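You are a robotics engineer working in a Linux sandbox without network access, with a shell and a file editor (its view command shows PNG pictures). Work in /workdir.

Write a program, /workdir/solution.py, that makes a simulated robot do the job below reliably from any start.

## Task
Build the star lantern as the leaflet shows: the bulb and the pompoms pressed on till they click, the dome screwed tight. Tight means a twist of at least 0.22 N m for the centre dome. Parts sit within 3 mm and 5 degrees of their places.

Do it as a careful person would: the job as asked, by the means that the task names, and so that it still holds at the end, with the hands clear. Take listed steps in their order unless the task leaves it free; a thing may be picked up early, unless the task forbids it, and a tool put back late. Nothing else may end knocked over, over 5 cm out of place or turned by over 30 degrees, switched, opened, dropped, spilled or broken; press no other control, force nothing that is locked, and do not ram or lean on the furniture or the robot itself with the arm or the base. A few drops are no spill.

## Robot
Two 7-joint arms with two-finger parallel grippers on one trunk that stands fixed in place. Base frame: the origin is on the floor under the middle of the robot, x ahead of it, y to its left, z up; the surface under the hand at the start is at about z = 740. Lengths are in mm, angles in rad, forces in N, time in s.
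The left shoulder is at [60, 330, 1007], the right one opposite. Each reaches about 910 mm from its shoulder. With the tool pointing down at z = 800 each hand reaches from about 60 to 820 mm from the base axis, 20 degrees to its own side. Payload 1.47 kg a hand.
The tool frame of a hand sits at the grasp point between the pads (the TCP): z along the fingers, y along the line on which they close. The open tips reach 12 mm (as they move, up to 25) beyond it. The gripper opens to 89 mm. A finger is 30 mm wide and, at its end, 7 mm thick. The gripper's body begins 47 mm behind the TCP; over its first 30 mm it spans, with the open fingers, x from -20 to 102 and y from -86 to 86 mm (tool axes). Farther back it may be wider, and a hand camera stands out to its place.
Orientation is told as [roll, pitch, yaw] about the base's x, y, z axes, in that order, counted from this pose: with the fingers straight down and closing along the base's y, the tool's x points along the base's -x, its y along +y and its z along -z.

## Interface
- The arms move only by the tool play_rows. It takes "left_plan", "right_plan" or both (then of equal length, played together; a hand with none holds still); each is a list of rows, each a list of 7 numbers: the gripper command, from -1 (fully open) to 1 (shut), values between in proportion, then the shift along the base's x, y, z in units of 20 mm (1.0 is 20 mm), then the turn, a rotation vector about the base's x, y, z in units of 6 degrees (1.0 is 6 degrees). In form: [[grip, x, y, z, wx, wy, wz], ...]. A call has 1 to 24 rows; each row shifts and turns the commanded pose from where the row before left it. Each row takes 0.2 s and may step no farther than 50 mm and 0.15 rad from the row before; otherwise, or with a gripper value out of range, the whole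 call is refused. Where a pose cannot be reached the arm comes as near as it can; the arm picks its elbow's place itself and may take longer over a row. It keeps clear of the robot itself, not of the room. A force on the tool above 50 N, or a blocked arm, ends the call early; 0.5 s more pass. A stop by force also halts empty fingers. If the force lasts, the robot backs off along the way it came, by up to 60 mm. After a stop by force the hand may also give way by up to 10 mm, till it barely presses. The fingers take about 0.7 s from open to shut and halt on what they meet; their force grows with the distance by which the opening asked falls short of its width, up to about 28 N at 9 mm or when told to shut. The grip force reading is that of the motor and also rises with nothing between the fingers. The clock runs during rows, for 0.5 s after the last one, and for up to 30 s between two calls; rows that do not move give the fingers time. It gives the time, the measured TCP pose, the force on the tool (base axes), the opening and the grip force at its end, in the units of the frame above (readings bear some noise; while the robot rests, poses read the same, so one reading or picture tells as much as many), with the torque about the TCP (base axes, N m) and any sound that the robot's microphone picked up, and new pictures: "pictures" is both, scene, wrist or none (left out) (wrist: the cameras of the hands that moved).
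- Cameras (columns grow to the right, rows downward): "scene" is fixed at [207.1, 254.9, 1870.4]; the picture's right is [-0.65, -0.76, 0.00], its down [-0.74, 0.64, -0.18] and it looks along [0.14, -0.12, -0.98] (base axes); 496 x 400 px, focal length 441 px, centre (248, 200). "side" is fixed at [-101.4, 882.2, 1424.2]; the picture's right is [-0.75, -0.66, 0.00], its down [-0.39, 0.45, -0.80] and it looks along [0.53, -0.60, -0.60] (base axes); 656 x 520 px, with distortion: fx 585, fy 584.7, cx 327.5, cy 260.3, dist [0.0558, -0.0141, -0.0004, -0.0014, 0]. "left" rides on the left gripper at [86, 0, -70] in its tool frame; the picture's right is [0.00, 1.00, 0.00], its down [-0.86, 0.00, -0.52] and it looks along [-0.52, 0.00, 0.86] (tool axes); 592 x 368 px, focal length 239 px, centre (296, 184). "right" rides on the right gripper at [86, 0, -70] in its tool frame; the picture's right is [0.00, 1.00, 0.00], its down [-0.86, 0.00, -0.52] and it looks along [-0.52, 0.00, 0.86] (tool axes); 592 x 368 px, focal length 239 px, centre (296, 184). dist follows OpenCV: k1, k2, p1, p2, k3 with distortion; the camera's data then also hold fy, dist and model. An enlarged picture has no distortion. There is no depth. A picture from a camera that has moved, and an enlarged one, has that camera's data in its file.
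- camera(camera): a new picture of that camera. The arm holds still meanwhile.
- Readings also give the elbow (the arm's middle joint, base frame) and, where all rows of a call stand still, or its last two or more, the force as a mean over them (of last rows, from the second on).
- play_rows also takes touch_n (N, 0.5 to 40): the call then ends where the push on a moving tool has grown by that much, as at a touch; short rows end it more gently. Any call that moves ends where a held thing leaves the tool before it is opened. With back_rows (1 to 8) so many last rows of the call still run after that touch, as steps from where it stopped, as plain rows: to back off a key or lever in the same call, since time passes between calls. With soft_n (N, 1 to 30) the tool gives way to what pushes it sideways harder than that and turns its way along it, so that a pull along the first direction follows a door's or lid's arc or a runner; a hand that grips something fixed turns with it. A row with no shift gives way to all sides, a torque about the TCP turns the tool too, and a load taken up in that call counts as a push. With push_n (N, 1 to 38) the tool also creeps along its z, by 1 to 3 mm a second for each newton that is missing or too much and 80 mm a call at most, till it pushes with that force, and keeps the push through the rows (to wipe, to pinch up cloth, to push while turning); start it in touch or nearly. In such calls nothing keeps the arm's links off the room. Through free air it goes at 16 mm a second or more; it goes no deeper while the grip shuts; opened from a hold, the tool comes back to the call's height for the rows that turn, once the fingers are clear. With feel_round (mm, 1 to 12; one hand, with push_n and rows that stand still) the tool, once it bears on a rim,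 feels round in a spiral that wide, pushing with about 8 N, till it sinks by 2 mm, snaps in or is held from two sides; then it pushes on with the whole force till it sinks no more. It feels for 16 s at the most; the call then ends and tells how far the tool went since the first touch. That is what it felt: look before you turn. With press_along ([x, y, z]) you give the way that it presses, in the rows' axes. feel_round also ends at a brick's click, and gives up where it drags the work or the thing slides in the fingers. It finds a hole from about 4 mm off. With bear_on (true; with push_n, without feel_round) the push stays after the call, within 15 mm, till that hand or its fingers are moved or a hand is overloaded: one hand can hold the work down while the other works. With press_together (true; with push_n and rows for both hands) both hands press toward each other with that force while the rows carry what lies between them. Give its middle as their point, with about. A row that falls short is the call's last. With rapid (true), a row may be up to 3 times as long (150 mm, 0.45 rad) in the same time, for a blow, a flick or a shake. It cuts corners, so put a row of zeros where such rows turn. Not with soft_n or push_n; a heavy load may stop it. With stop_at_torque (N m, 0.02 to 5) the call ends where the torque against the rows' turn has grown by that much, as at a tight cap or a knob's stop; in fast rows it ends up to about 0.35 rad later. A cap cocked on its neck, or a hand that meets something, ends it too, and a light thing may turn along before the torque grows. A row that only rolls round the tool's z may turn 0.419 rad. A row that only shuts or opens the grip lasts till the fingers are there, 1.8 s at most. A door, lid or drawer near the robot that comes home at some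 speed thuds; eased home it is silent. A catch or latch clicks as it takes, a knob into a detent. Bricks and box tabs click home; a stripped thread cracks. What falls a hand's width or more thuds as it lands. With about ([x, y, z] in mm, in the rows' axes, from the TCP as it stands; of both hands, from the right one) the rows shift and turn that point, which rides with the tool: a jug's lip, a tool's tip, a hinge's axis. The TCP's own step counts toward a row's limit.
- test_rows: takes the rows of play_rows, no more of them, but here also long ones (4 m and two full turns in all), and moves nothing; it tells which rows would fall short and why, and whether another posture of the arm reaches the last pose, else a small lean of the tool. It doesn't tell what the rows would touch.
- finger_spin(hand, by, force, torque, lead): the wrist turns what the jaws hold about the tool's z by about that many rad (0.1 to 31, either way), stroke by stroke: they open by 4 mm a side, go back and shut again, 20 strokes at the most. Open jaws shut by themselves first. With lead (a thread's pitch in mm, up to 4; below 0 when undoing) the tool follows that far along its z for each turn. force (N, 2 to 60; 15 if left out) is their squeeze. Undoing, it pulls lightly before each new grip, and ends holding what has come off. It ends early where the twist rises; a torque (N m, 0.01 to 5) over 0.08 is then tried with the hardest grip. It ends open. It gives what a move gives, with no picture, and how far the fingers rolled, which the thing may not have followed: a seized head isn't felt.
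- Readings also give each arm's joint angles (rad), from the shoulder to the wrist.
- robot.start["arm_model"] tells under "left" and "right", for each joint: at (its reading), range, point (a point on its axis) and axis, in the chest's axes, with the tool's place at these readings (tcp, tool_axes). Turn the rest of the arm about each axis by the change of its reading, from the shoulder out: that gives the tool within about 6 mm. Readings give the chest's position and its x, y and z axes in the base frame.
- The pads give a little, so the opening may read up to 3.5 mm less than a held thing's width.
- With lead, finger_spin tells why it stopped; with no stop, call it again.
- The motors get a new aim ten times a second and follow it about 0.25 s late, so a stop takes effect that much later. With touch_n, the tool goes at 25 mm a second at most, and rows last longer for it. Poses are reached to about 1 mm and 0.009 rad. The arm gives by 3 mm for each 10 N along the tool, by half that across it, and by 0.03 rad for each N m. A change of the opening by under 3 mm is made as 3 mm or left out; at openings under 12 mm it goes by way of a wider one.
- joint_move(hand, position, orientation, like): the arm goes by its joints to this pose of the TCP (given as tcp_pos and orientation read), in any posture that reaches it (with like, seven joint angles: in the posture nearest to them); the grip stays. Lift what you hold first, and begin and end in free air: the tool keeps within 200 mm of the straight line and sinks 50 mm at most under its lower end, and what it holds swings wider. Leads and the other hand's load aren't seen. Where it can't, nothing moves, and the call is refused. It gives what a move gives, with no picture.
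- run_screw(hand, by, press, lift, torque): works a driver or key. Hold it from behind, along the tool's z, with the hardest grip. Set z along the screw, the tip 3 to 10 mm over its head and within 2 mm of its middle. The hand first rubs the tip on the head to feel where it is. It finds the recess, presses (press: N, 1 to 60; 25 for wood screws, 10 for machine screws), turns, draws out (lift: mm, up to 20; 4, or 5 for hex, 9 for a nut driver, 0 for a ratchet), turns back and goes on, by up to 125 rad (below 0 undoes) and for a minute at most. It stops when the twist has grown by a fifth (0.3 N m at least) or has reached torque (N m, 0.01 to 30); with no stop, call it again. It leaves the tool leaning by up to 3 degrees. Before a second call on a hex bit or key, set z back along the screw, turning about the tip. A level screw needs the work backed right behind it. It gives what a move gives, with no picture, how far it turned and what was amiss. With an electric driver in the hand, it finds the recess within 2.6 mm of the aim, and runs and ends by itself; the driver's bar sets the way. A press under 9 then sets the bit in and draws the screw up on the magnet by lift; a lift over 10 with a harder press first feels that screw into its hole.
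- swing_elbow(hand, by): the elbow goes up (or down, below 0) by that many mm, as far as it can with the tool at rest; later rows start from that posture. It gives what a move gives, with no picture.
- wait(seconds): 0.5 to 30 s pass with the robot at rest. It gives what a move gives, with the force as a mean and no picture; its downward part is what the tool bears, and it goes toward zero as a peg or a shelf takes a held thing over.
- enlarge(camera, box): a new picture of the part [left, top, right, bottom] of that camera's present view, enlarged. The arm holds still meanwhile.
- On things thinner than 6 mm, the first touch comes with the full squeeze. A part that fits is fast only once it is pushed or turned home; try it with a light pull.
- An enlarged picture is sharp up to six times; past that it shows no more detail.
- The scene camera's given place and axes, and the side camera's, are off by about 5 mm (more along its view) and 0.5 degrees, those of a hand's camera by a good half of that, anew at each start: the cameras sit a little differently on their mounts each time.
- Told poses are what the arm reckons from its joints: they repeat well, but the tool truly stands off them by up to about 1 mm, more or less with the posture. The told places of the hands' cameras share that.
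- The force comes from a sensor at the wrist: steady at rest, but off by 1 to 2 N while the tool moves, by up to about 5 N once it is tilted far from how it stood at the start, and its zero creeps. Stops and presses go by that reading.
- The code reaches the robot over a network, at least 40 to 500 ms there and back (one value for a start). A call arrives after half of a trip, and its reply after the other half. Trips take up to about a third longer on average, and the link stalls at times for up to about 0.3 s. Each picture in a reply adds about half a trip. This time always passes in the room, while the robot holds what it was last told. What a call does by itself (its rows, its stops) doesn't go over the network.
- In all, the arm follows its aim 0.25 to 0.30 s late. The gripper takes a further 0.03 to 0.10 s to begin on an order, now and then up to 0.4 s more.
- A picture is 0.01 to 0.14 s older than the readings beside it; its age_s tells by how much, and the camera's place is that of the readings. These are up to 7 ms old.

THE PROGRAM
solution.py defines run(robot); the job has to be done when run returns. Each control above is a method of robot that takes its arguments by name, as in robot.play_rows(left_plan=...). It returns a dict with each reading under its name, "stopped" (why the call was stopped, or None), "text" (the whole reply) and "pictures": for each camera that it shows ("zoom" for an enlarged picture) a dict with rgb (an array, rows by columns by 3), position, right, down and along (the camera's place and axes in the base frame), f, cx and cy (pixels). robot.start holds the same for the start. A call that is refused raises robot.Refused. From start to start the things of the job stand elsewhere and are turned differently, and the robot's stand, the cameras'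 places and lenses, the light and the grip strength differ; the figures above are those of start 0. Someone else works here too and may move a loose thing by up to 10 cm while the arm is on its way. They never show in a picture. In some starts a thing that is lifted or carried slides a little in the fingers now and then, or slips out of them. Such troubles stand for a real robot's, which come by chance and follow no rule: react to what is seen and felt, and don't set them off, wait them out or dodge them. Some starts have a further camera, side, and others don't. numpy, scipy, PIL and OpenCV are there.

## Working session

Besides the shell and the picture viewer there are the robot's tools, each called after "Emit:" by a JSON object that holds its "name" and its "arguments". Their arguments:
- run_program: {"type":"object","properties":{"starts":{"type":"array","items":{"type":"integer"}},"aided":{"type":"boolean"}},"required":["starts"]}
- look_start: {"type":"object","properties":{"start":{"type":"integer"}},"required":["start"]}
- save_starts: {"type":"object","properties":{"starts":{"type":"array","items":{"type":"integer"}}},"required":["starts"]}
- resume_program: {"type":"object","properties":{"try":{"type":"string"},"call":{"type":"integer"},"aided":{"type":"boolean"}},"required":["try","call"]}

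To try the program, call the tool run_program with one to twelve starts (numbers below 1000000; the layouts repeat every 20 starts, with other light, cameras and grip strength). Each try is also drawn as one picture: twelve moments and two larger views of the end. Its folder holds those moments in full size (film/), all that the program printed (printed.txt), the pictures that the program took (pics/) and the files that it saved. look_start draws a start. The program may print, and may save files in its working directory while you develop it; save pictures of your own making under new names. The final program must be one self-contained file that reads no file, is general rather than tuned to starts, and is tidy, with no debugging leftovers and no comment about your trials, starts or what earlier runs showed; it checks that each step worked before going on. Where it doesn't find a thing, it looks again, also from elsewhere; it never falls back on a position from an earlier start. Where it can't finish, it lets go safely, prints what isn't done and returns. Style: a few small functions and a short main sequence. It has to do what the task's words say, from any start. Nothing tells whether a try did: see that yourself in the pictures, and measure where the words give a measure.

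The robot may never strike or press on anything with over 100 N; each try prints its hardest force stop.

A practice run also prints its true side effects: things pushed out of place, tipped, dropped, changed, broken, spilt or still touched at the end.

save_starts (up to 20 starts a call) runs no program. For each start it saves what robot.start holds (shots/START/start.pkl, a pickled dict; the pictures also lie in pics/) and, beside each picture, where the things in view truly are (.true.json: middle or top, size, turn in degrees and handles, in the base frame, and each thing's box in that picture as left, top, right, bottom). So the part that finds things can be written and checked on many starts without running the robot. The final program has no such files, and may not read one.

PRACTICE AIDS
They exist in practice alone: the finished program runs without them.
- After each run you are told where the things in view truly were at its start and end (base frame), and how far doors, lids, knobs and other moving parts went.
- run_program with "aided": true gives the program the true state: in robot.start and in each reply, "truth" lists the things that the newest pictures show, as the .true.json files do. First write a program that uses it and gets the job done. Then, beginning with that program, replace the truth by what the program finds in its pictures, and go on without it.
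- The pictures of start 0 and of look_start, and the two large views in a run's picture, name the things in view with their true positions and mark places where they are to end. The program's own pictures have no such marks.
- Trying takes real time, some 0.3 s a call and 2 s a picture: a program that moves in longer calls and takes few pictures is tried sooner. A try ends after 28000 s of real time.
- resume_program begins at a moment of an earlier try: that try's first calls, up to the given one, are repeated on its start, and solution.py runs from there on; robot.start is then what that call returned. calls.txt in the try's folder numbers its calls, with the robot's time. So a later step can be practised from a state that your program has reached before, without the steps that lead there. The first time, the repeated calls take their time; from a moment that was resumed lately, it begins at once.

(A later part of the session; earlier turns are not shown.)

Emit:
{"name": "run_program", "arguments": {"starts": [22,23,28,30,32,33,35,39,41,38,27,24], "aided": true}}

```text
start 22: the program ran to its end; ended at 748 s after 348 calls; force stops 0; side effects: none; picture: runs/021_start22/film.png
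truly, at the start (base frame, mm): lantern frame middle [513.0, 234.0, 768.0], turned -89.0 degrees; star point middle [427.0, 674.0, 757.0], turned -19.0 degrees; ring arc middle [388.0, -44.0, 752.0], turned 1.0 degrees; star point middle [411.0, 589.0, 757.0], turned -15.0 degrees; ring arc middle [444.0, -43.0, 752.0], turned 1.0 degrees; star point middle [395.0, 503.0, 757.0], turned -11.0 degrees; ring arc middle [500.0, -42.0, 752.0], turned 1.0 degrees; star point middle [526.0, 659.0, 757.0], turned -7.0 degrees; ring arc middle [556.0, -40.0, 752.0], turned 1.0 degrees; star point middle [510.0, 574.0, 757.0], turned -3.0 degrees; ring arc middle [612.0, -39.0, 752.0], turned 1.0 degrees; halo disc middle [617.0, 607.0, 751.0], turned -101.0 degrees; pompom middle [388.0, -172.0, 756.0], turned -89.0 degrees; pompom middle [446.0, -171.0, 756.0], turned -89.0 degrees; pompom middle [504.0, -170.0, 756.0], turned -89.0 degrees; pompom middle [562.0, -168.0, 756.0], turned -89.0 degrees
truly, at the end (base frame, mm): lantern frame middle [522.0, 232.0, 768.0], turned -89.0 degrees; star point middle [590.0, 233.0, 758.0], turned 1.0 degrees; ring arc middle [481.0, 120.0, 753.0], turned -107.0 degrees; star point middle [539.0, 160.0, 758.0], turned -71.0 degrees; ring arc middle [398.0, 230.0, 753.0], turned -179.0 degrees; star point middle [455.0, 186.0, 758.0], turned -143.0 degrees; ring arc middle [611.0, 165.0, 753.0], turned -35.0 degrees; star point middle [537.0, 304.0, 758.0], turned 73.0 degrees; ring arc middle [608.0, 302.0, 753.0], turned 37.0 degrees; star point middle [453.0, 275.0, 758.0], turned 145.0 degrees; ring arc middle [476.0, 342.0, 753.0], turned 109.0 degrees; halo disc middle [515.0, 232.0, 778.0], turned -100.0 degrees; pompom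 middle [640.0, 234.0, 773.0], turned -28.0 degrees; pompom middle [412.0, 303.0, 773.0], turned -123.0 degrees; pompom middle [551.0, 351.0, 773.0], turned -31.0 degrees; pompom middle [415.0, 156.0, 773.0], turned -22.0 degrees
The lantern is built.

start 23: the program ran to its end; ended at 757 s after 370 calls; force stops 0; side effects: none; picture: runs/021_start23/film.png
truly, at the start (base frame, mm): lantern frame middle [485.0, 229.0, 768.0], turned -93.0 degrees; star point middle [367.0, 646.0, 757.0], turned -16.0 degrees; ring arc middle [357.0, -50.0, 752.0], turned 3.0 degrees; star point middle [355.0, 560.0, 757.0], turned -12.0 degrees; ring arc middle [412.0, -47.0, 752.0], turned 3.0 degrees; star point middle [342.0, 474.0, 757.0], turned -8.0 degrees; ring arc middle [468.0, -45.0, 752.0], turned 3.0 degrees; star point middle [466.0, 635.0, 757.0], turned -4.0 degrees; ring arc middle [524.0, -42.0, 752.0], turned 3.0 degrees; star point middle [454.0, 549.0, 757.0], turned 0.0 degrees; ring arc middle [580.0, -40.0, 752.0], turned 3.0 degrees; halo disc middle [560.0, 587.0, 751.0], turned -98.0 degrees; pompom middle [359.0, -178.0, 756.0], turned -87.0 degrees; pompom middle [417.0, -175.0, 756.0], turned -87.0 degrees; pompom middle [475.0, -172.0, 756.0], turned -87.0 degrees; pompom middle [533.0, -170.0, 756.0], turned -87.0 degrees
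truly, at the end (base frame, mm): lantern frame middle [486.0, 227.0, 768.0], turned -98.0 degrees; star point middle [553.0, 217.0, 758.0], turned -8.0 degrees; ring arc middle [426.0, 124.0, 753.0], turned -116.0 degrees; star point middle [491.0, 154.0, 758.0], turned -81.0 degrees; ring arc middle [363.0, 245.0, 753.0], turned 172.0 degrees; star point middle [412.0, 194.0, 758.0], turned -153.0 degrees; ring arc middle [562.0, 147.0, 753.0], turned -44.0 degrees; star point middle [512.0, 296.0, 758.0], turned 64.0 degrees; ring arc middle [582.0, 283.0, 753.0], turned 28.0 degrees; star point middle [424.0, 281.0, 758.0], turned 136.0 degrees; ring arc middle [459.0, 343.0, 753.0], turned 100.0 degrees; halo disc middle [478.0, 228.0, 778.0], turned -107.0 degrees; pompom middle [368.0, 170.0, 773.0], turned -163.0 degrees; pompom middle [602.0, 210.0, 773.0], turned 129.0 degrees; pompom middle [389.0, 316.0, 773.0], turned -132.0 degrees; pompom middle [534.0, 340.0, 773.0], turned -114.0 degrees
the pompom is not where it was
The lantern is built.

start 28: the program ran to its end; ended at 761 s after 377 calls; force stops 0; side effects: none; picture: runs/021_start28/film.png
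truly, at the start (base frame, mm): lantern frame middle [566.0, 117.0, 768.0], turned -98.0 degrees; star point middle [420.0, 517.0, 757.0], turned -1.0 degrees; ring arc middle [404.0, -158.0, 752.0], turned 2.0 degrees; star point middle [430.0, 430.0, 757.0], turned 3.0 degrees; ring arc middle [460.0, -157.0, 752.0], turned 2.0 degrees; star point middle [441.0, 344.0, 757.0], turned 7.0 degrees; ring arc middle [516.0, -155.0, 752.0], turned 2.0 degrees; star point middle [519.0, 532.0, 757.0], turned 11.0 degrees; ring arc middle [572.0, -153.0, 752.0], turned 2.0 degrees; star point middle [529.0, 446.0, 757.0], turned 15.0 degrees; ring arc middle [628.0, -151.0, 752.0], turned 2.0 degrees; halo disc middle [622.0, 510.0, 751.0], turned -83.0 degrees; pompom middle [405.0, -286.0, 756.0], turned -88.0 degrees; pompom middle [463.0, -285.0, 756.0], turned -88.0 degrees; pompom middle [521.0, -283.0, 756.0], turned -88.0 degrees; pompom middle [579.0, -281.0, 756.0], turned -88.0 degrees
truly, at the end (base frame, mm): lantern frame middle [572.0, 109.0, 768.0], turned -101.0 degrees; star point middle [638.0, 96.0, 758.0], turned -11.0 degrees; ring arc middle [670.0, 160.0, 753.0], turned 25.0 degrees; star point middle [573.0, 35.0, 758.0], turned -83.0 degrees; ring arc middle [644.0, 25.0, 753.0], turned -47.0 degrees; star point middle [496.0, 79.0, 758.0], turned -155.0 degrees; ring arc middle [550.0, 226.0, 753.0], turned 97.0 degrees; star point middle [601.0, 176.0, 758.0], turned 61.0 degrees; ring arc middle [449.0, 132.0, 753.0], turned 169.0 degrees; star point middle [513.0, 165.0, 758.0], turned 133.0 degrees; ring arc middle [508.0, 8.0, 753.0], turned -119.0 degrees; halo disc middle [564.0, 110.0, 778.0], turned -79.0 degrees; pompom middle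 [687.0, 87.0, 773.0], turned 66.0 degrees; pompom middle [624.0, 220.0, 773.0], turned -43.0 degrees; pompom middle [479.0, 202.0, 773.0], turned -99.0 degrees; pompom middle [451.0, 57.0, 773.0], turned -3.0 degrees
The lantern is built.

start 30: the program ran to its end; ended at 802 s after 379 calls; force stops 0; side effects: none; picture: runs/021_start30/film.png
truly, at the start (base frame, mm): lantern frame middle [535.0, 150.0, 768.0], turned -98.0 degrees; star point middle [416.0, 554.0, 757.0], turned -7.0 degrees; ring arc middle [411.0, -173.0, 752.0], turned 10.0 degrees; star point middle [417.0, 468.0, 757.0], turned -3.0 degrees; ring arc middle [466.0, -164.0, 752.0], turned 10.0 degrees; star point middle [418.0, 381.0, 757.0], turned 1.0 degrees; ring arc middle [521.0, -154.0, 752.0], turned 10.0 degrees; star point middle [516.0, 559.0, 757.0], turned 5.0 degrees; ring arc middle [576.0, -144.0, 752.0], turned 10.0 degrees; star point middle [517.0, 472.0, 757.0], turned 9.0 degrees; ring arc middle [631.0, -134.0, 752.0], turned 10.0 degrees; halo disc middle [616.0, 526.0, 751.0], turned -89.0 degrees; pompom middle [430.0, -300.0, 756.0], turned -80.0 degrees; pompom middle [487.0, -290.0, 756.0], turned -80.0 degrees; pompom middle [545.0, -280.0, 756.0], turned -80.0 degrees; pompom middle [602.0, -270.0, 756.0], turned -80.0 degrees
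truly, at the end (base frame, mm): lantern frame middle [539.0, 149.0, 768.0], turned -104.0 degrees; star point middle [605.0, 133.0, 758.0], turned -14.0 degrees; ring arc middle [640.0, 195.0, 753.0], turned 22.0 degrees; star point middle [537.0, 76.0, 758.0], turned -86.0 degrees; ring arc middle [607.0, 62.0, 753.0], turned -50.0 degrees; star point middle [462.0, 123.0, 758.0], turned -158.0 degrees; ring arc middle [524.0, 268.0, 753.0], turned 94.0 degrees; star point middle [572.0, 215.0, 758.0], turned 58.0 degrees; ring arc middle [418.0, 180.0, 753.0], turned 166.0 degrees; star point middle [483.0, 209.0, 758.0], turned 130.0 degrees; ring arc middle [470.0, 52.0, 753.0], turned -122.0 degrees; halo disc middle [531.0, 151.0, 778.0], turned -89.0 degrees; pompom middle [653.0, 121.0, 773.0], turned 11.0 degrees; pompom middle [598.0, 257.0, 773.0], turned -52.0 degrees; pompom middle [452.0, 247.0, 773.0], turned -86.0 degrees; pompom middle [416.0, 105.0, 773.0], turned 2.0 degrees
The lantern is built.

start 32: the program ran to its end; ended at 869 s after 363 calls; force stops 0; side effects: none; picture: runs/021_start32/film.png
truly, at the start (base frame, mm): lantern frame middle [462.0, 275.0, 768.0], turned -96.0 degrees; star point middle [377.0, 717.0, 757.0], turned -17.0 degrees; ring arc middle [351.0, 6.0, 752.0], turned -1.0 degrees; star point middle [364.0, 632.0, 757.0], turned -13.0 degrees; ring arc middle [407.0, 5.0, 752.0], turned -1.0 degrees; star point middle [351.0, 546.0, 757.0], turned -9.0 degrees; ring arc middle [463.0, 4.0, 752.0], turned -1.0 degrees; star point middle [477.0, 705.0, 757.0], turned -5.0 degrees; ring arc middle [519.0, 3.0, 752.0], turned -1.0 degrees; star point middle [463.0, 619.0, 757.0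], turned -1.0 degrees; ring arc middle [575.0, 2.0, 752.0], turned -1.0 degrees; halo disc middle [570.0, 656.0, 751.0], turned -99.0 degrees; pompom middle [346.0, -122.0, 756.0], turned -91.0 degrees; pompom middle [404.0, -123.0, 756.0], turned -91.0 degrees; pompom middle [462.0, -124.0, 756.0], turned -91.0 degrees; pompom middle [520.0, -125.0, 756.0], turned -91.0 degrees
truly, at the end (base frame, mm): lantern frame middle [470.0, 270.0, 768.0], turned -101.0 degrees; star point middle [537.0, 257.0, 758.0], turned -11.0 degrees; ring arc middle [406.0, 170.0, 753.0], turned -119.0 degrees; star point middle [472.0, 197.0, 758.0], turned -83.0 degrees; ring arc middle [348.0, 295.0, 753.0], turned 169.0 degrees; star point middle [395.0, 240.0, 758.0], turned -155.0 degrees; ring arc middle [542.0, 186.0, 753.0], turned -47.0 degrees; star point middle [500.0, 338.0, 758.0], turned 61.0 degrees; ring arc middle [569.0, 321.0, 753.0], turned 25.0 degrees; star point middle [412.0, 328.0, 758.0], turned 133.0 degrees; ring arc middle [449.0, 388.0, 753.0], turned 97.0 degrees; halo disc middle [463.0, 272.0, 778.0], turned -111.0 degrees; pompom middle [349.0, 220.0, 773.0], turned -141.0 degrees; pompom middle [477.0, 148.0, 773.0], turned -39.0 degrees; pompom middle [586.0, 247.0, 773.0], turned 167.0 degrees; pompom middle [378.0, 364.0, 773.0], turned -64.0 degrees
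the star point is not where it was
The lantern is built.

start 33: the program ran to its end; ended at 774 s after 363 calls; force stops 0; side effects: none; picture: runs/021_start33/film.png
truly, at the start (base frame, mm): lantern frame middle [565.0, 164.0, 768.0], turned -88.0 degrees; star point middle [443.0, 578.0, 757.0], turned -5.0 degrees; ring arc middle [447.0, -93.0, 752.0], turned -2.0 degrees; star point middle [448.0, 491.0, 757.0], turned -1.0 degrees; ring arc middle [503.0, -95.0, 752.0], turned -2.0 degrees; star point middle [453.0, 404.0, 757.0], turned 3.0 degrees; ring arc middle [559.0, -97.0, 752.0], turned -2.0 degrees; star point middle [543.0, 587.0, 757.0], turned 7.0 degrees; ring arc middle [615.0, -99.0, 752.0], turned -2.0 degrees; star point middle [548.0, 500.0, 757.0], turned 11.0 degrees; ring arc middle [671.0, -101.0, 752.0], turned -2.0 degrees; halo disc middle [644.0, 558.0, 751.0], turned -87.0 degrees; pompom middle [440.0, -221.0, 756.0], turned -92.0 degrees; pompom middle [498.0, -223.0, 756.0], turned -92.0 degrees; pompom middle [556.0, -225.0, 756.0], turned -92.0 degrees; pompom middle [614.0, -227.0, 756.0], turned -92.0 degrees
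truly, at the end (base frame, mm): lantern frame middle [572.0, 161.0, 768.0], turned -88.0 degrees; star point middle [640.0, 164.0, 758.0], turned 2.0 degrees; ring arc middle [662.0, 96.0, 753.0], turned -34.0 degrees; star point middle [591.0, 90.0, 758.0], turned -70.0 degrees; ring arc middle [524.0, 270.0, 753.0], turned 110.0 degrees; star point middle [505.0, 114.0, 758.0], turned -142.0 degrees; ring arc middle [656.0, 233.0, 753.0], turned 38.0 degrees; star point middle [585.0, 233.0, 758.0], turned 74.0 degrees; ring arc middle [448.0, 156.0, 753.0], turned -178.0 degrees; star point middle [502.0, 203.0, 758.0], turned 146.0 degrees; ring arc middle [533.0, 48.0, 753.0], turned -106.0 degrees; halo disc middle [565.0, 161.0, 778.0], turned -84.0 degrees; pompom middle [599.0, 281.0, 773.0], turned -77.0 degrees; pompom middle [690.0, 166.0, 773.0], turned -29.0 degrees; pompom middle [461.0, 230.0, 773.0], turned -95.0 degrees; pompom middle [467.0, 83.0, 773.0], turned -113.0 degrees
The lantern is built.

start 35: the program ran to its end; ended at 728 s after 363 calls; force stops 0; side effects: none; picture: runs/021_start35/film.png
truly, at the start (base frame, mm): lantern frame middle [570.0, 139.0, 768.0], turned -87.0 degrees; star point middle [503.0, 562.0, 757.0], turned -17.0 degrees; ring arc middle [450.0, -137.0, 752.0], turned -7.0 degrees; star point middle [490.0, 476.0, 757.0], turned -13.0 degrees; ring arc middle [506.0, -144.0, 752.0], turned -7.0 degrees; star point middle [476.0, 391.0, 757.0], turned -9.0 degrees; ring arc middle [561.0, -150.0, 752.0], turned -7.0 degrees; star point middle [603.0, 550.0, 757.0], turned -5.0 degrees; ring arc middle [617.0, -157.0, 752.0], turned -7.0 degrees; star point middle [589.0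, 464.0, 757.0], turned -1.0 degrees; ring arc middle [673.0, -164.0, 752.0], turned -7.0 degrees; halo disc middle [695.0, 500.0, 751.0], turned -99.0 degrees; pompom middle [432.0, -264.0, 756.0], turned -97.0 degrees; pompom middle [490.0, -271.0, 756.0], turned -97.0 degrees; pompom middle [547.0, -278.0, 756.0], turned -97.0 degrees; pompom middle [605.0, -284.0, 756.0], turned -97.0 degrees
truly, at the end (base frame, mm): lantern frame middle [576.0, 138.0, 768.0], turned -86.0 degrees; star point middle [643.0, 143.0, 758.0], turned 4.0 degrees; ring arc middle [667.0, 76.0, 753.0], turned -32.0 degrees; star point middle [596.0, 68.0, 758.0], turned -68.0 degrees; ring arc middle [524.0, 246.0, 753.0], turned 112.0 degrees; star point middle [510.0, 89.0, 758.0], turned -140.0 degrees; ring arc middle [657.0, 213.0, 753.0], turned 40.0 degrees; star point middle [586.0, 211.0, 758.0], turned 76.0 degrees; ring arc middle [452.0, 129.0, 753.0], turned -176.0 degrees; star point middle [504.0, 178.0, 758.0], turned 148.0 degrees; ring arc middle [540.0, 24.0, 753.0], turned -104.0 degrees; halo disc middle [568.0, 138.0, 778.0], turned -95.0 degrees; pompom middle [598.0, 259.0, 773.0], turned -80.0 degrees; pompom middle [693.0, 147.0, 773.0], turned -47.0 degrees; pompom middle [462.0, 204.0, 773.0], turned -53.0 degrees; pompom middle [473.0, 57.0, 773.0], turned -117.0 degrees
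The lantern is built.

start 39: the program ran to its end; ended at 746 s after 356 calls; force stops 0; side effects: none; picture: runs/021_start39/film.png
truly, at the start (base frame, mm): lantern frame middle [563.0, 185.0, 768.0], turned -96.0 degrees; star point middle [453.0, 603.0, 757.0], turned -13.0 degrees; ring arc middle [398.0, -103.0, 752.0], turned 3.0 degrees; star point middle [445.0, 516.0, 757.0], turned -9.0 degrees; ring arc middle [454.0, -100.0, 752.0], turned 3.0 degrees; star point middle [438.0, 430.0, 757.0], turned -5.0 degrees; ring arc middle [510.0, -97.0, 752.0], turned 3.0 degrees; star point middle [553.0, 598.0, 757.0], turned -1.0 degrees; ring arc middle [566.0, -94.0, 752.0], turned 3.0 degrees; star point middle [545.0, 511.0, 757.0], turned 3.0 degrees; ring arc middle [621.0, -90.0, 752.0], turned 3.0 degrees; halo disc middle [649.0, 555.0, 751.0], turned -95.0 degrees; pompom middle [402.0, -231.0, 756.0], turned -87.0 degrees; pompom middle [460.0, -228.0, 756.0], turned -87.0 degrees; pompom middle [518.0, -225.0, 756.0], turned -87.0 degrees; pompom middle [576.0, -221.0, 756.0], turned -87.0 degrees
truly, at the end (base frame, mm): lantern frame middle [567.0, 182.0, 768.0], turned -98.0 degrees; star point middle [635.0, 172.0, 758.0], turned -8.0 degrees; ring arc middle [444.0, 199.0, 753.0], turned 172.0 degrees; star point middle [573.0, 108.0, 758.0], turned -80.0 degrees; ring arc middle [644.0, 102.0, 753.0], turned -44.0 degrees; star point middle [494.0, 148.0, 758.0], turned -152.0 degrees; ring arc middle [663.0, 237.0, 753.0], turned 28.0 degrees; star point middle [593.0, 250.0, 758.0], turned 64.0 degrees; ring arc middle [539.0, 298.0, 753.0], turned 100.0 degrees; star point middle [505.0, 235.0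, 758.0], turned 136.0 degrees; ring arc middle [509.0, 78.0, 753.0], turned -116.0 degrees; halo disc middle [560.0, 182.0, 778.0], turned -103.0 degrees; pompom middle [470.0, 270.0, 773.0], turned -130.0 degrees; pompom middle [615.0, 295.0, 773.0], turned -53.0 degrees; pompom middle [684.0, 165.0, 773.0], turned 25.0 degrees; pompom middle [449.0, 124.0, 773.0], turned -59.0 degrees
The lantern is built.

start 41: the program ran to its end; ended at 904 s after 388 calls; force stops 0; side effects: none; picture: runs/021_start41/film.png
truly, at the start (base frame, mm): lantern frame middle [611.0, 157.0, 768.0], turned -90.0 degrees; star point middle [449.0, 575.0, 757.0], turned 0.0 degrees; ring arc middle [449.0, -98.0, 752.0], turned 1.0 degrees; star point middle [461.0, 489.0, 757.0], turned 4.0 degrees; ring arc middle [505.0, -97.0, 752.0], turned 1.0 degrees; star point middle [472.0, 403.0, 757.0], turned 8.0 degrees; ring arc middle [561.0, -97.0, 752.0], turned 1.0 degrees; star point middle [548.0, 591.0, 757.0], turned 12.0 degrees; ring arc middle [617.0, -96.0, 752.0], turned 1.0 degrees; star point middle [559.0, 505.0, 757.0], turned 16.0 degrees; ring arc middle [673.0, -96.0, 752.0], turned 1.0 degrees; halo disc middle [651.0, 571.0, 751.0], turned -82.0 degrees; pompom middle [447.0, -226.0, 756.0], turned -89.0 degrees; pompom middle [505.0, -225.0, 756.0], turned -89.0 degrees; pompom middle [563.0, -225.0, 756.0], turned -89.0 degrees; pompom middle [621.0, -224.0, 756.0], turned -89.0 degrees
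truly, at the end (base frame, mm): lantern frame middle [610.0, 154.0, 768.0], turned -93.0 degrees; star point middle [677.0, 150.0, 758.0], turned -3.0 degrees; ring arc middle [692.0, 80.0, 753.0], turned -39.0 degrees; star point middle [621.0, 81.0, 758.0], turned -75.0 degrees; ring arc middle [700.0, 217.0, 753.0], turned 32.0 degrees; star point middle [538.0, 114.0, 758.0], turned -147.0 degrees; ring arc middle [572.0, 267.0, 753.0], turned 105.0 degrees; star point middle [629.0, 225.0, 758.0], turned 68.0 degrees; ring arc middle [485.0, 161.0, 753.0], turned 176.0 degrees; star point middle [544.0, 202.0, 758.0], turned 140.0 degrees; ring arc middle [559.0, 45.0, 753.0], turned -111.0 degrees; halo disc middle [602.0, 154.0, 778.0], turned -85.0 degrees; pompom middle [648.0, 270.0, 773.0], turned -66.0 degrees; pompom middle [727.0, 147.0, 773.0], turned 71.0 degrees; pompom middle [505.0, 234.0, 773.0], turned -159.0 degrees; pompom middle [497.0, 87.0, 773.0], turned -43.0 degrees
The lantern is built.

start 38: the program ran to its end; ended at 756 s after 373 calls; force stops 0; side effects: none; picture: runs/021_start38/film.png
truly, at the start (base frame, mm): lantern frame middle [473.0, 151.0, 768.0], turned -86.0 degrees; star point middle [356.0, 545.0, 757.0], turned -5.0 degrees; ring arc middle [344.0, -155.0, 752.0], turned 4.0 degrees; star point middle [361.0, 458.0, 757.0], turned -1.0 degrees; ring arc middle [400.0, -151.0, 752.0], turned 4.0 degrees; star point middle [366.0, 371.0, 757.0], turned 3.0 degrees; ring arc middle [456.0, -146.0, 752.0], turned 4.0 degrees; star point middle [455.0, 554.0, 757.0], turned 7.0 degrees; ring arc middle [512.0, -142.0, 752.0], turned 4.0 degrees; star point middle [460.0, 467.0, 757.0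], turned 11.0 degrees; ring arc middle [568.0, -138.0, 752.0], turned 4.0 degrees; halo disc middle [557.0, 526.0, 751.0], turned -87.0 degrees; pompom middle [351.0, -283.0, 756.0], turned -86.0 degrees; pompom middle [409.0, -278.0, 756.0], turned -86.0 degrees; pompom middle [467.0, -274.0, 756.0], turned -86.0 degrees; pompom middle [525.0, -269.0, 756.0], turned -86.0 degrees
truly, at the end (base frame, mm): lantern frame middle [477.0, 148.0, 768.0], turned -87.0 degrees; star point middle [545.0, 151.0, 758.0], turned 3.0 degrees; ring arc middle [353.0, 141.0, 753.0], turned -177.0 degrees; star point middle [496.0, 77.0, 758.0], turned -69.0 degrees; ring arc middle [567.0, 84.0, 753.0], turned -33.0 degrees; star point middle [410.0, 100.0, 758.0], turned -141.0 degrees; ring arc middle [439.0, 35.0, 753.0], turned -105.0 degrees; star point middle [489.0, 220.0, 758.0], turned 75.0 degrees; ring arc middle [428.0, 256.0, 753.0], turned 111.0 degrees; star point middle [406.0, 189.0, 758.0], turned 147.0 degrees; ring arc middle [560.0, 221.0, 753.0], turned 39.0 degrees; halo disc middle [469.0, 148.0, 778.0], turned -84.0 degrees; pompom middle [594.0, 154.0, 773.0], turned -23.0 degrees; pompom middle [502.0, 268.0, 773.0], turned -72.0 degrees; pompom middle [365.0, 216.0, 773.0], turned -89.0 degrees; pompom middle [372.0, 69.0, 773.0], turned -106.0 degrees
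the star point is not where it was
The lantern is built.

start 27: the program ran to its end; ended at 777 s after 361 calls; force stops 0; side effects: none; picture: runs/021_start27/film.png
truly, at the start (base frame, mm): lantern frame middle [420.0, 231.0, 768.0], turned -91.0 degrees; star point middle [317.0, 617.0, 757.0], turned 0.0 degrees; ring arc middle [314.0, -51.0, 752.0], turned -2.0 degrees; star point middle [330.0, 531.0, 757.0], turned 4.0 degrees; ring arc middle [370.0, -52.0, 752.0], turned -2.0 degrees; star point middle [342.0, 445.0, 757.0], turned 8.0 degrees; ring arc middle [426.0, -54.0, 752.0], turned -2.0 degrees; star point middle [416.0, 634.0, 757.0], turned 12.0 degrees; ring arc middle [482.0, -55.0, 752.0], turned -2.0 degrees; star point middle [428.0, 548.0, 757.0], turned 16.0 degrees; ring arc middle [538.0, -57.0, 752.0], turned -2.0 degrees; halo disc middle [519.0, 614.0, 751.0], turned -82.0 degrees; pompom middle [308.0, -179.0, 756.0], turned -92.0 degrees; pompom middle [366.0, -180.0, 756.0], turned -92.0 degrees; pompom middle [424.0, -182.0, 756.0], turned -92.0 degrees; pompom middle [482.0, -183.0, 756.0], turned -92.0 degrees
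truly, at the end (base frame, mm): lantern frame middle [423.0, 225.0, 768.0], turned -92.0 degrees; star point middle [491.0, 223.0, 758.0], turned -1.0 degrees; ring arc middle [376.0, 115.0, 753.0], turned -110.0 degrees; star point middle [437.0, 152.0, 758.0], turned -74.0 degrees; ring arc middle [508.0, 154.0, 753.0], turned -37.0 degrees; star point middle [353.0, 182.0, 758.0], turned -146.0 degrees; ring arc middle [299.0, 228.0, 753.0], turned 178.0 degrees; star point middle [441.0, 296.0, 758.0], turned 70.0 degrees; ring arc middle [512.0, 291.0, 753.0], turned 34.0 degrees; star point middle [356.0, 271.0, 758.0], turned 142.0 degrees; ring arc middle [382.0, 337.0, 753.0], turned 107.0 degrees; halo disc middle [415.0, 225.0, 778.0], turned -84.0 degrees; pompom middle [312.0, 154.0, 773.0], turned -89.0 degrees; pompom middle [540.0, 221.0, 773.0], turned -34.0 degrees; pompom middle [451.0, 105.0, 773.0], turned -105.0 degrees; pompom middle [316.0, 301.0, 773.0], turned -54.0 degrees
the pompom is not where it was
The lantern is built.

start 24: the program ran to its end; ended at 767 s after 367 calls; force stops 0; side effects: none; picture: runs/021_start24/film.png
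truly, at the start (base frame, mm): lantern frame middle [486.0, 189.0, 768.0], turned -98.0 degrees; star point middle [381.0, 607.0, 757.0], turned -8.0 degrees; ring arc middle [363.0, -98.0, 752.0], turned -2.0 degrees; star point middle [381.0, 521.0, 757.0], turned -4.0 degrees; ring arc middle [419.0, -100.0, 752.0], turned -2.0 degrees; star point middle [381.0, 434.0, 757.0], turned 0.0 degrees; ring arc middle [475.0, -102.0, 752.0], turned -2.0 degrees; star point middle [481.0, 611.0, 757.0], turned 4.0 degrees; ring arc middle [531.0, -104.0, 752.0], turned -2.0 degrees; star point middle [481.0, 524.0, 757.0], turned 8.0 degrees; ring arc middle [587.0, -106.0, 752.0], turned -2.0 degrees; halo disc middle [580.0, 577.0, 751.0], turned -90.0 degrees; pompom middle [356.0, -226.0, 756.0], turned -92.0 degrees; pompom middle [414.0, -228.0, 756.0], turned -92.0 degrees; pompom middle [472.0, -230.0, 756.0], turned -92.0 degrees; pompom middle [530.0, -232.0, 756.0], turned -92.0 degrees
truly, at the end (base frame, mm): lantern frame middle [487.0, 190.0, 768.0], turned -99.0 degrees; star point middle [554.0, 181.0, 758.0], turned -9.0 degrees; ring arc middle [427.0, 87.0, 753.0], turned -117.0 degrees; star point middle [491.0, 118.0, 758.0], turned -81.0 degrees; ring arc middle [364.0, 209.0, 753.0], turned 171.0 degrees; star point middle [413.0, 157.0, 758.0], turned -153.0 degrees; ring arc middle [562.0, 110.0, 753.0], turned -45.0 degrees; star point middle [513.0, 259.0, 758.0], turned 63.0 degrees; ring arc middle [583.0, 245.0, 753.0], turned 27.0 degrees; star point middle [425.0, 245.0, 758.0], turned 135.0 degrees; ring arc middle [460.0, 307.0, 753.0], turned 99.0 degrees; halo disc middle [479.0, 192.0, 778.0], turned -84.0 degrees; pompom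 middle [603.0, 173.0, 773.0], turned 110.0 degrees; pompom middle [390.0, 280.0, 773.0], turned -136.0 degrees; pompom middle [535.0, 303.0, 773.0], turned -59.0 degrees; pompom middle [368.0, 134.0, 773.0], turned -35.0 degrees
the halo disc is not where it was
The lantern is built.
```

```bash
cd /workdir; python3 dev/odd.py 021 | cut -c1-260; ls runs/021_start22 | grep -v '^v[0-9]' ; wc -l solution.py
```

```text
 /021_start22 
    slide [58] star L p.83 h.81(-6,-2,0,0) h.83(-6,-2,-1,0) f.67 f.73 low9.9 f.72 f.73 c.77/0.1 
    retry [274] pomp R p.82 h.88(-1,0,0,0) h.89(-1,1,-2,0) f.47 f.49 f.47 f.48 low0.5 snap F14 f.48 f.51 c.68/0.6 [348] END cpu 47 sim 747.5
 /021_start23 
    force [19] bulb L p.76 h.77 h.77(0,0,-1,0) f.65 f.65 low1.4 F14 F24 F28 snap F35 f.64 f.66 c.68/0.3 
    retry [139] dome L p.67 h.73(1,-1,0,0) h.73(1,-1,0,0) f.56 f.60 low6.2 f.33 f.37 f.58 f.60 c.61/1.2 
    ! [328] pomp R p.14 [334]!! the pompom is not where it was [370] END cpu 53 sim 757.3
 /021_start24 
    ! [123] halo L p.13 [126]!! the halo disc is not where it was [367] END cpu 55 sim 766.9
 /021_start27 
    ! [320] pomp R p.11 [324]!! the pompom is not where it was [361] END cpu 56 sim 776.5
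 /021_start28 [377] END cpu 44 sim 760.5
 /021_start30 
    retry [138] dome L p.75 h.73(-1,-1,0,0) h.72(-1,-1,0,0) f.63 f.64 low5.8 f.39 f.40 f.63 f.65 c.64/0.7 [379] END cpu 46 sim 802.0
 /021_start32 
    force [19] bulb L p.85 h.83(1,-1,0,0) h.84(0,-1,0,0) f.69 f.72 FEEL low2.0 F14 F24 F28 snap F35 f.69 f.77 c.84/0.1 
    ! [108] star L p.14 [111]!! the star point is not where it was 
    retry [157] dome L p.83 h.78(-1,-1,0,0) h.78(-1,-1,0,0) f.67 f.68 low6.5 f.38 f.40 f.65 f.65 c.73/0.4 [363] END cpu 55 sim 868.7
 /021_start33 
    retry [259] pomp R p.78 h.89(1,-1,0,0) h.88(1,-1,1,0) f.48 f.53 low2.4 snap F14 f.43 f.50 f.44 f.52 c.59/1.7 
    retry [277] pomp R p.77 h.88(1,-1,0,0) h.88(1,-1,-3,0) f.37 f.48 f.39 f.50 low2.4 snap F14 f.43 f.51 c.68/1.3 [363] END cpu 45 sim 773.6
 /021_start35 [363] END cpu 47 sim 727.8
 /021_start38 
    ! [57] star L p.19 [60]!! the star point is not where it was 
    hold [216] ring L p.73 h.74(2,-1,0,1) h.82(1,0,-1,1) f.62 f.68 low0.9 f.63 f.67 c.74/0.2 [373] END cpu 54 sim 756.3
 /021_start39 [356] END cpu 45 sim 745.7
 /021_start41 
    slide [91] star L p.85 h.81(-4,-2,0,0) h.85(-2,-3,0,0) f.61 f.72 low9.9 f.70 f.71 c.78/0.7 
    retry [281] pomp R p.88 h.92 h.92 f.38 f.45 f.42 f.48 low1.4 snap F14 f.52 f.54 c.71/0.5 [388] END cpu 47 sim 904.2
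FEEL 11 {'bulb': 4, 'star': 0, 'halo': 0, 'dome': 0, 'ring': 3, 'pomp': 4}
calls.txt
film
film.png
log.txt
pics
printed.txt
rec.pkl
solution.py
972 solution.py
```

View /workdir/runs/021_start41/film.png

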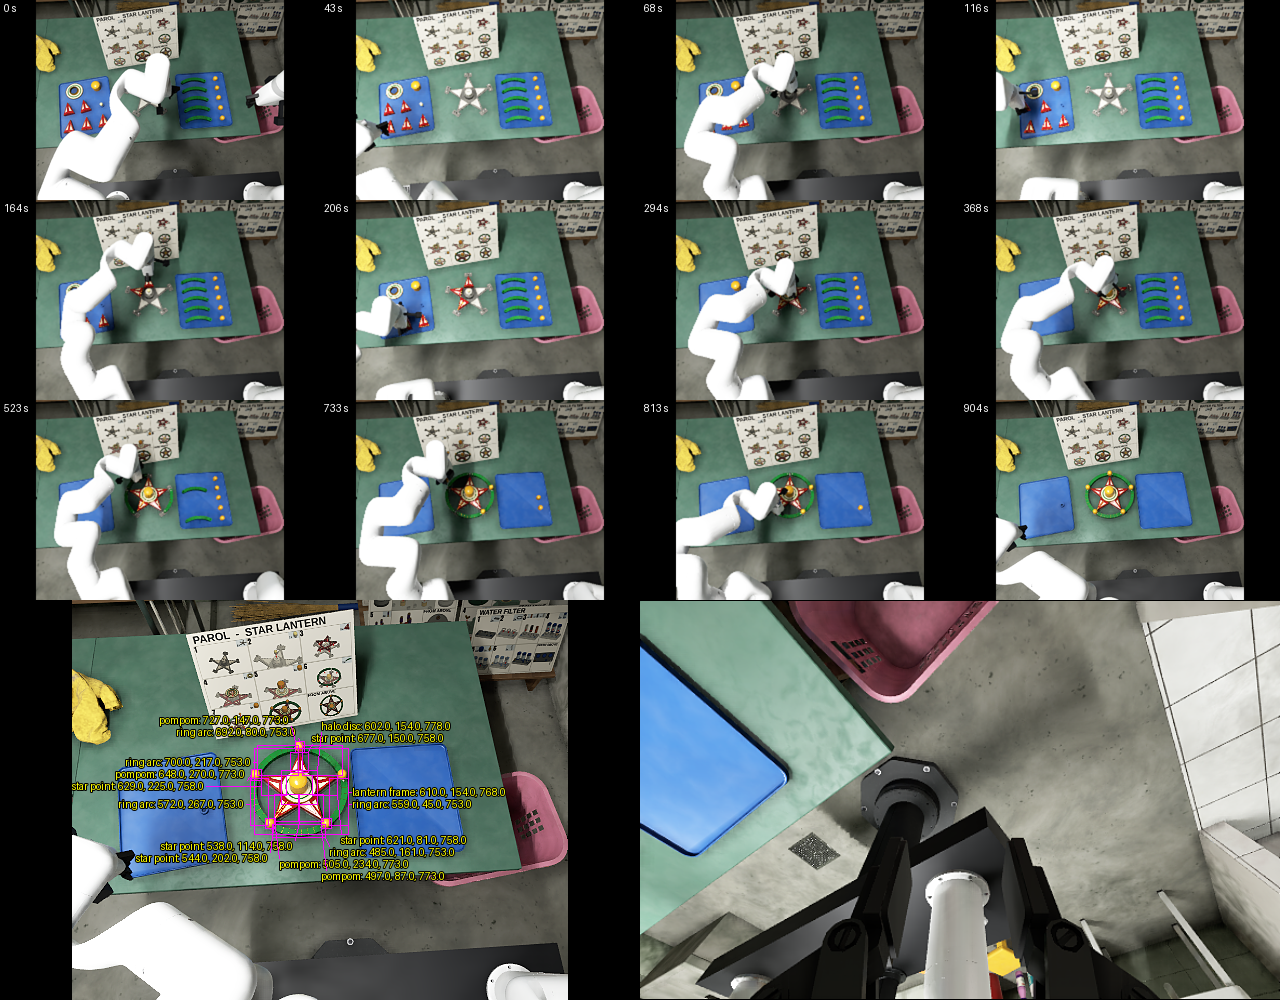

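```bash
cd /workdir && grep -l "not in the fingers" runs/*/log.txt; for f in $(grep -l "not in the fingers" runs/*/log.txt); do echo == $f; grep -n -B8 -A6 "not in the fingers" $f | cut -c1-230; done | head -70; grep -h "HEARD" runs/0{18,20,21}*/log.txt | sed 's/.*HEARD//' | sort | uniq -c
```

```text
runs/018_start1/log.txt
runs/018_start4/log.txt
runs/018_start5/log.txt
== runs/018_start1/log.txt
157-[112]   fit track_frame frame [603.8  155.85   0.13] q 0.74
158-[112]   fit check star point [-0.43  0.02 -0.36 -0.04  0.48  0.3 ] q 0.85
159-[112] PLAN halo disc left [654.55 569.31 751.1 ] -> seat [ 0.   0.  38.8] t 224.7
160-[113]    go l  at [655.6 567.7 868.9] wr 278 err [ 1.05 -1.61 -1.1   0.04  0.16 -0.22] F [0.4, 0.0, -0.3] Tz -0.01 w 71.8 q [-0.7  0.7  0.5  1.4 -0.4  1.1  1.9] 
161-[114]   picture pick
162-[114]   fit pick halo disc [651.12 569.73 744.     0.  ] q 0.90 TRUE [1.16 0.53 0.1 ]
163-[115]    go l  at [650.8 571.2 830.7] wr 278 err [-0.32  1.47  0.7   0.04  0.16 -0.22] F [0.4, 0.2, 0.0] Tz -0.01 w 71.8 q [-0.7  0.8  0.5  1.4 -0.4  1.1  1.9] 
164-[116]    go l {'touch_n': 6} at [650.5 569.5 771.8] wr 278 err [-0.62 -0.23 -1.5   0.1   0.06  0.3 ] F [0.1, 0.1, -0.2] Tz -0.01 w 71.8 q [-0.7  0.9  0.4  1.4 -0.4  0.9  2. ] 
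165:[117] SETBACK the halo disc is not in the fingers
166-[118]    go l  at [650.6 569.3 870.4] wr 278 err [ 0.3 -0.6  0.4 -0.  -0.   0. ] F [0.6, 0.1, 0.0] Tz -0.01 w 0.0 q [-0.7  0.7  0.5  1.4 -0.4  1.1  1.9] 
167-[120]    go l  at [ 361.5  201.2 1098.3] wr 23 err [ 1.5   1.2  -1.7   0.   -0.11  0.11] F [0.6, 0.3, -0.2] Tz 0.0 w 0.0 q [-0.3 -0.6  0.5  2.1  0.3  1.6 -3. ] 
168-[122]   picture overview
169-[122]   fit survey frame [606.51 155.26   0.27] q 0.75
170-[124]    go l  at [ 329.5  519.5 1020.1] wr 180 err [-0.5  -0.5   0.1  -0.09 -0.27 -0.04] F [0.3, -0.2, 0.1] Tz -0.02 w 88.9 q [-1.5 -0.7  0.7  2.3  0.4  1.4 -0.4] 
171-[124]   parked left [-1.466, -0.679, 0.653, 2.346, 0.403, 1.381, -0.396]
== runs/018_start4/log.txt
305-[228] PLAN ring arc right [364.45 -98.41 752.3 ] -> seat [ -36.  -110.8   13.3] t 529.2
306-[229]    go l  at [ 329.5  520.7 1019.2] wr 180 err [-0.5   0.7  -0.8  -0.21 -0.01  0.25] F [0.3, 0.4, 0.2] Tz -0.01 w 40.0 q [-0.6 -0.5  0.   2.4  0.   1.3 -0. ] 
307-[229]   parked left [-0.635, -0.506, 0.016, 2.363, 0.01, 1.285, -0.007]
308-[230]    go r  at [372.3 -97.8 869.9] wr 51 err [ 0.05  0.93 -0.1   0.12  0.17  0.08] F [0.4, -0.5, 0.7] Tz -0.01 w 39.6 q [-0.5 -0.3  1.1  2.5  0.3  0.8  2. ] 
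309-[231]   picture pick
310-[231]   fit pick ring arc [356.03 -97.29 744.    -2.4 ] q 0.75 TRUE [0.41 1.   0.3 ]
311-[232]    go r  at [372.  -97.7 830.2] wr 51 err [ 0.19  0.25  0.2  -0.35 -0.16  0.29] F [0.4, -0.5, 0.6] Tz -0.01 w 39.6 q [-0.6 -0.1  1.3  2.5  0.2  0.7  2.1] 
312-[233]    go r {'touch_n': 6} at [371.8 -98.1 772.6] wr 51 err [-0.01 -0.15  0.5   0.12  0.11 -0.28] F [0.3, -0.5, 0.7] Tz -0.01 w 39.6 q [-0.4  0.3  1.   2.5 -0.5  0.5  2.6] 
313:[234] SETBACK the ring arc is not in the fingers
314-[236]    go r  at [371.7 -97.9 870.8] wr 51 err [ 0.    0.2   0.8  -0.   -0.06 -0.  ] F [0.5, -0.6, 0.7] Tz -0.01 w 0.0 q [-0.5 -0.3  1.1  2.5  0.4  0.8  2. ] 
315-[237]    go r  at [ 330.2 -520.2 1019. ] wr 180 err [ 0.2  -0.2  -1.    0.09 -0.07 -0.19] F [0.5, -0.5, 0.6] Tz -0.01 w 0.0 q [-0.5 -0.5 -0.1  2.4 -0.1  1.3  0.1] 
316-[237]   parked right [-0.466, -0.51, -0.122, 2.363, -0.059, 1.285, 0.059]
317-[239]    go l  at [ 359.6  198.9 1100.6] wr 24 err [-0.4  -1.1   0.6   0.34 -0.23  0.  ] F [-0.2, 0.0, 0.0] Tz -0.01 w 48.0 q [ 0.5 -0.5 -0.1  2.1 -0.   1.5 -2.7] 
318-[241]   picture overview
319-[241]   fit survey frame [482.83 186.52  -9.3 ] q 0.60
== runs/018_start5/log.txt
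114-[86]   fit track_frame frame [513.85 166.76   1.13] q 0.74
115-[86]   fit check star point [-1.02  0.16  0.03  0.51  0.19 -0.13] q 0.77
116-[86] PLAN star point left [404.54 489.91 757.57] -> seat [ 23.35 -71.85  18.57] t 172.2
117-[87]    go l  at [405.2 489.8 869.9] wr 58 err [ 0.51 -0.09 -0.1   0.38 -0.16 -0.06] F [-0.5, -0.1, 0.0] Tz 0.01 w 84.0 q [-0.4 -0.2  0.   2.5 -0.   0.8 -2.1] 
118-[88]   picture pick
119-[88]   fit pick star point [370.28 492.79 744.    -7.43] q 0.79 TRUE [ 0.27 -0.69  0.57]
120-[89]    go l  at [404.7 488.4 843.2] wr 58 err [ 0.21  0.07  0.02 -0.19 -0.09  0.22] F [-0.4, 0.1, -0.1] Tz 0.01 w 84.0 q [-0.4 -0.1 -0.   2.5  0.   0.7 -2.1] 
121-[90]    go l {'touch_n': 6} at [406.5 488.3 773.7] wr 58 err [ 2.01 -0.03  2.2  -0.14 -0.16 -0.35] F [-1.0, -1.4, 5.3] Tz -0.04 w 84.7 q [-0.4  0.1 -0.   2.6  0.   0.5 -2.1] 
122:[91] SETBACK the star point is not in the fingers
123-[92]    go l  at [404.7 488.  870.2] wr 58 err [-0.4  -0.1   0.2  -0.02 -0.11 -0.11] F [-0.5, -0.4, -0.2] Tz 0.01 w 0.0 q [-0.5 -0.2  0.1  2.5  0.   0.8 -2.1] 
124-[93]    go l  at [ 359.7  199.6 1100.3] wr 24 err [-0.3  -0.4   0.3  -0.29 -0.    0.23] F [-0.4, -0.3, 0.0] Tz 0.0 w 0.0 q [ 0.  -0.5  0.3  2.1  0.1  1.5 -2.9] 
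125-[95]   picture overview
126-[95]   fit survey frame [513.23 169.06   0.9 ] q 0.72
127-[97]    go l  at [ 329.8  521.6 1019.2] wr 180 err [-0.2   1.6  -0.8  -0.17 -0.26  0.25] F [-0.6, -0.3, 0.0] Tz 0.0 w 88.8 q [-1.1 -0.6  0.4  2.4  0.2  1.3 -0.2] 
128-[97]   parked left [-1.14, -0.56, 0.417, 2.358, 0.23, 1.311, -0.223]
    206   snap
```

```bash
cd /workdir && grep -h SETBACK runs/*/log.txt | sed 's/.*SETBACK//' | sort | uniq -c; grep -l -i "held thing\|left the\|leaves\|slip\|thud" runs/*/log.txt runs/*/printed.txt runs/*/calls.txt 2>/dev/null | head; for f in $(grep -l -i "left the\|slip\|thud" runs/*/log.txt runs/*/printed.txt 2>/dev/null | head -3); do echo == $f; grep -n -i -B4 -A3 "left the\|slip\|thud" $f | cut -c1-330 | head -24; done
```

```text
      2  no bulb was found
      3  the bulb is not where it was
      1  the bulb needs a new grip
      2  the dome did not come tight
      1  the dome is not where it was
      1  the dome needs a new grip
      9  the fingers met something on their way to the pompom
      1  the fingers met something on their way to the star point
      1  the frame is not where it was
      2  the frame or a dome was not found
      4  the frame or a pompom was not found
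      4  the frame or a star point was not found
      1  the frame was not found
      1  the halo disc is not in the fingers
      1  the halo disc is not where it was
      3  the left arm did not get through
      3  the pompom is not where it was
      1  the pompom is out of reach
      1  the ring arc is not in the fingers
      2  the ring arc is not where it was
      1  the ring arc is out of reach
      6  the ring arc needs a new grip
      1  the star point is not in the fingers
      2  the star point is not where it was
      1  the star point slipped out
runs/015_start0/log.txt
runs/016_start1/log.txt
runs/015_start0/printed.txt
== runs/015_start0/log.txt
452-[89]   picture pick
453-[89]   fit _ref star point [-0.29 -0.66 -0.    0.   -0.   -0.8 ] q 0.7
454-[90]    go l  at [459.3 619.7 855.2] wr 57 err [ 0.37 -0.28  0.2   0.3  -0.27  0.12] F [0.0, -0.2, -0.5] Tz 0.0 w 84.5 q [-0.2  0.2 -0.5  2.1  0.1  0.8 -2.3] 
455-[91]    go l {'touch_n': 6} at [458.8 619.4 772.5] wr 57 err [-0.13 -0.58  1.   -0.11 -0.01  0.12] F [0.2, 0.1, -0.2] Tz 0.0 w 84.5 q [-0.2  0.4 -0.4  2.1  0.3  0.6 -2.3] 
456:[93]    go l  at [458.7 619.1 822. ] wr 56 err [  0.    -0.1  -10.9    0.    -0.11   0.  ] F [0.1, 0.2, -0.3] Tz -0.01 w 0.0 q [-0.2  0.3 -0.4  2.1  0.2  0.7 -2.3] stopped in row 5 (left hand): the held thing left the tool; the commanded pose is now the measured one
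457-[94]    go l  at [444.8 294.4 832.5] wr 169 err [-0.6  -0.23 -0.4  -0.    0.    0.24] F [-0.2, -0.2, -0.6] Tz -0.01 w 0.0 q [ 0.3 -0.  -0.2  2.5 -0.   0.7 -0.2] 
458-[95]    go l {'touch_n': 6} at [446.  294.8 810.1] wr 168 err [ 0.6   0.17  0.6  -0.11  0.03 -0.39] F [0.4, -0.2, -0.3] Tz 0.0 w 0.0 q [ 0.3  0.  -0.2  2.5  0.   0.6 -0.2] 
459:[95] SETBACK the star point slipped out
460-[97]    go l  at [445.8 294.5 874.9] wr 168 err [-0.2 -0.4 -0.1  0.   0.  -0. ] F [0.1, 0.2, -0.4] Tz 0.0 w 8.0 q [ 0.3 -0.1 -0.2  2.5 -0.   0.8 -0.2] 
461-[98]    go l  at [ 618.6  192.9 1099.5] wr 204 err [ 0.59  0.24 -0.5   0.19  0.27  0.25] F [0.0, -0.1, -0.8] Tz -0.02 w 8.0 q [ 0.3  0.4 -0.1  1.1  0.   1.6  0.4] 
462-[100]   picture overview
== runs/016_start1/log.txt
105-[33]    go l {'touch_n': 25} at [605.8 155.2 843.4] wr 333 err [ 1.9  -0.4  18.13 -0.16 -0.41 -0.11] F [-0.6, 0.4, 2.6] Tz 0.0 w 0.0 q [-0.3  0.6  0.7  1.8 -0.4  0.9  2.9] stopped in row 14 (left hand): the force on the tool changed by as much as was asked; the commanded pose now lies on the row's lin
106-[34]    go l {'touch_n': 33} at [607.7 154.  842.2] wr 333 err [ 3.8  -1.6  16.93 -0.28 -0.85 -0.11] F [-8.2, 3.9, 29.4] Tz -0.02 w 0.0 q [-0.3  0.6  0.7  1.8 -0.4  0.9  2.9] 
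107-[35]    HEARD  snap
108-[35]    go l {'touch_n': 40} at [608.4 153.9 842.2] wr 333 err [ 4.5  -1.7  16.93  0.08 -0.65  0.46] F [-1.0, 0.4, 4.2] Tz 0.0 w 0.0 q [-0.2  0.6  0.6  1.8 -0.4  0.9  3. ] stopped in row 14 (left hand): the force on the tool passed its limit at 51 N (the readings are from after the stop); the commande
109:[36]    go l  at [603.8 155.6 849.2] wr 333 err [-0.1   0.   -2.07  0.08 -0.08 -0.  ] F [0.1, -0.2, 0.1] Tz -0.01 w 0.0 q [-0.2  0.6  0.7  1.8 -0.4  1.   2.9] stopped in row 2 (left hand): the held thing left the tool; the commanded pose is now the measured one
110-[38]    go l  at [603.5 156.  869.8] wr 333 err [-0.1   0.4  -0.2  -0.08 -0.08 -0.  ] F [0.2, 0.0, -0.2] Tz -0.01 w 44.8 q [-0.3  0.5  0.7  1.7 -0.4  1.   2.9] 
111-[39]   picture track_frame
112-[39]   fit <genexpr> frame [608.75 152.94   0.2 ] q 0.69
== runs/015_start0/printed.txt
1-the bulb is not where it was
2-the bulb is not where it was
3-the bulb needs a new grip
4-the bulb is not where it was
5:the star point slipped out
6-the dome is not where it was
7-the dome needs a new grip
8-the ring arc needs a new grip
```

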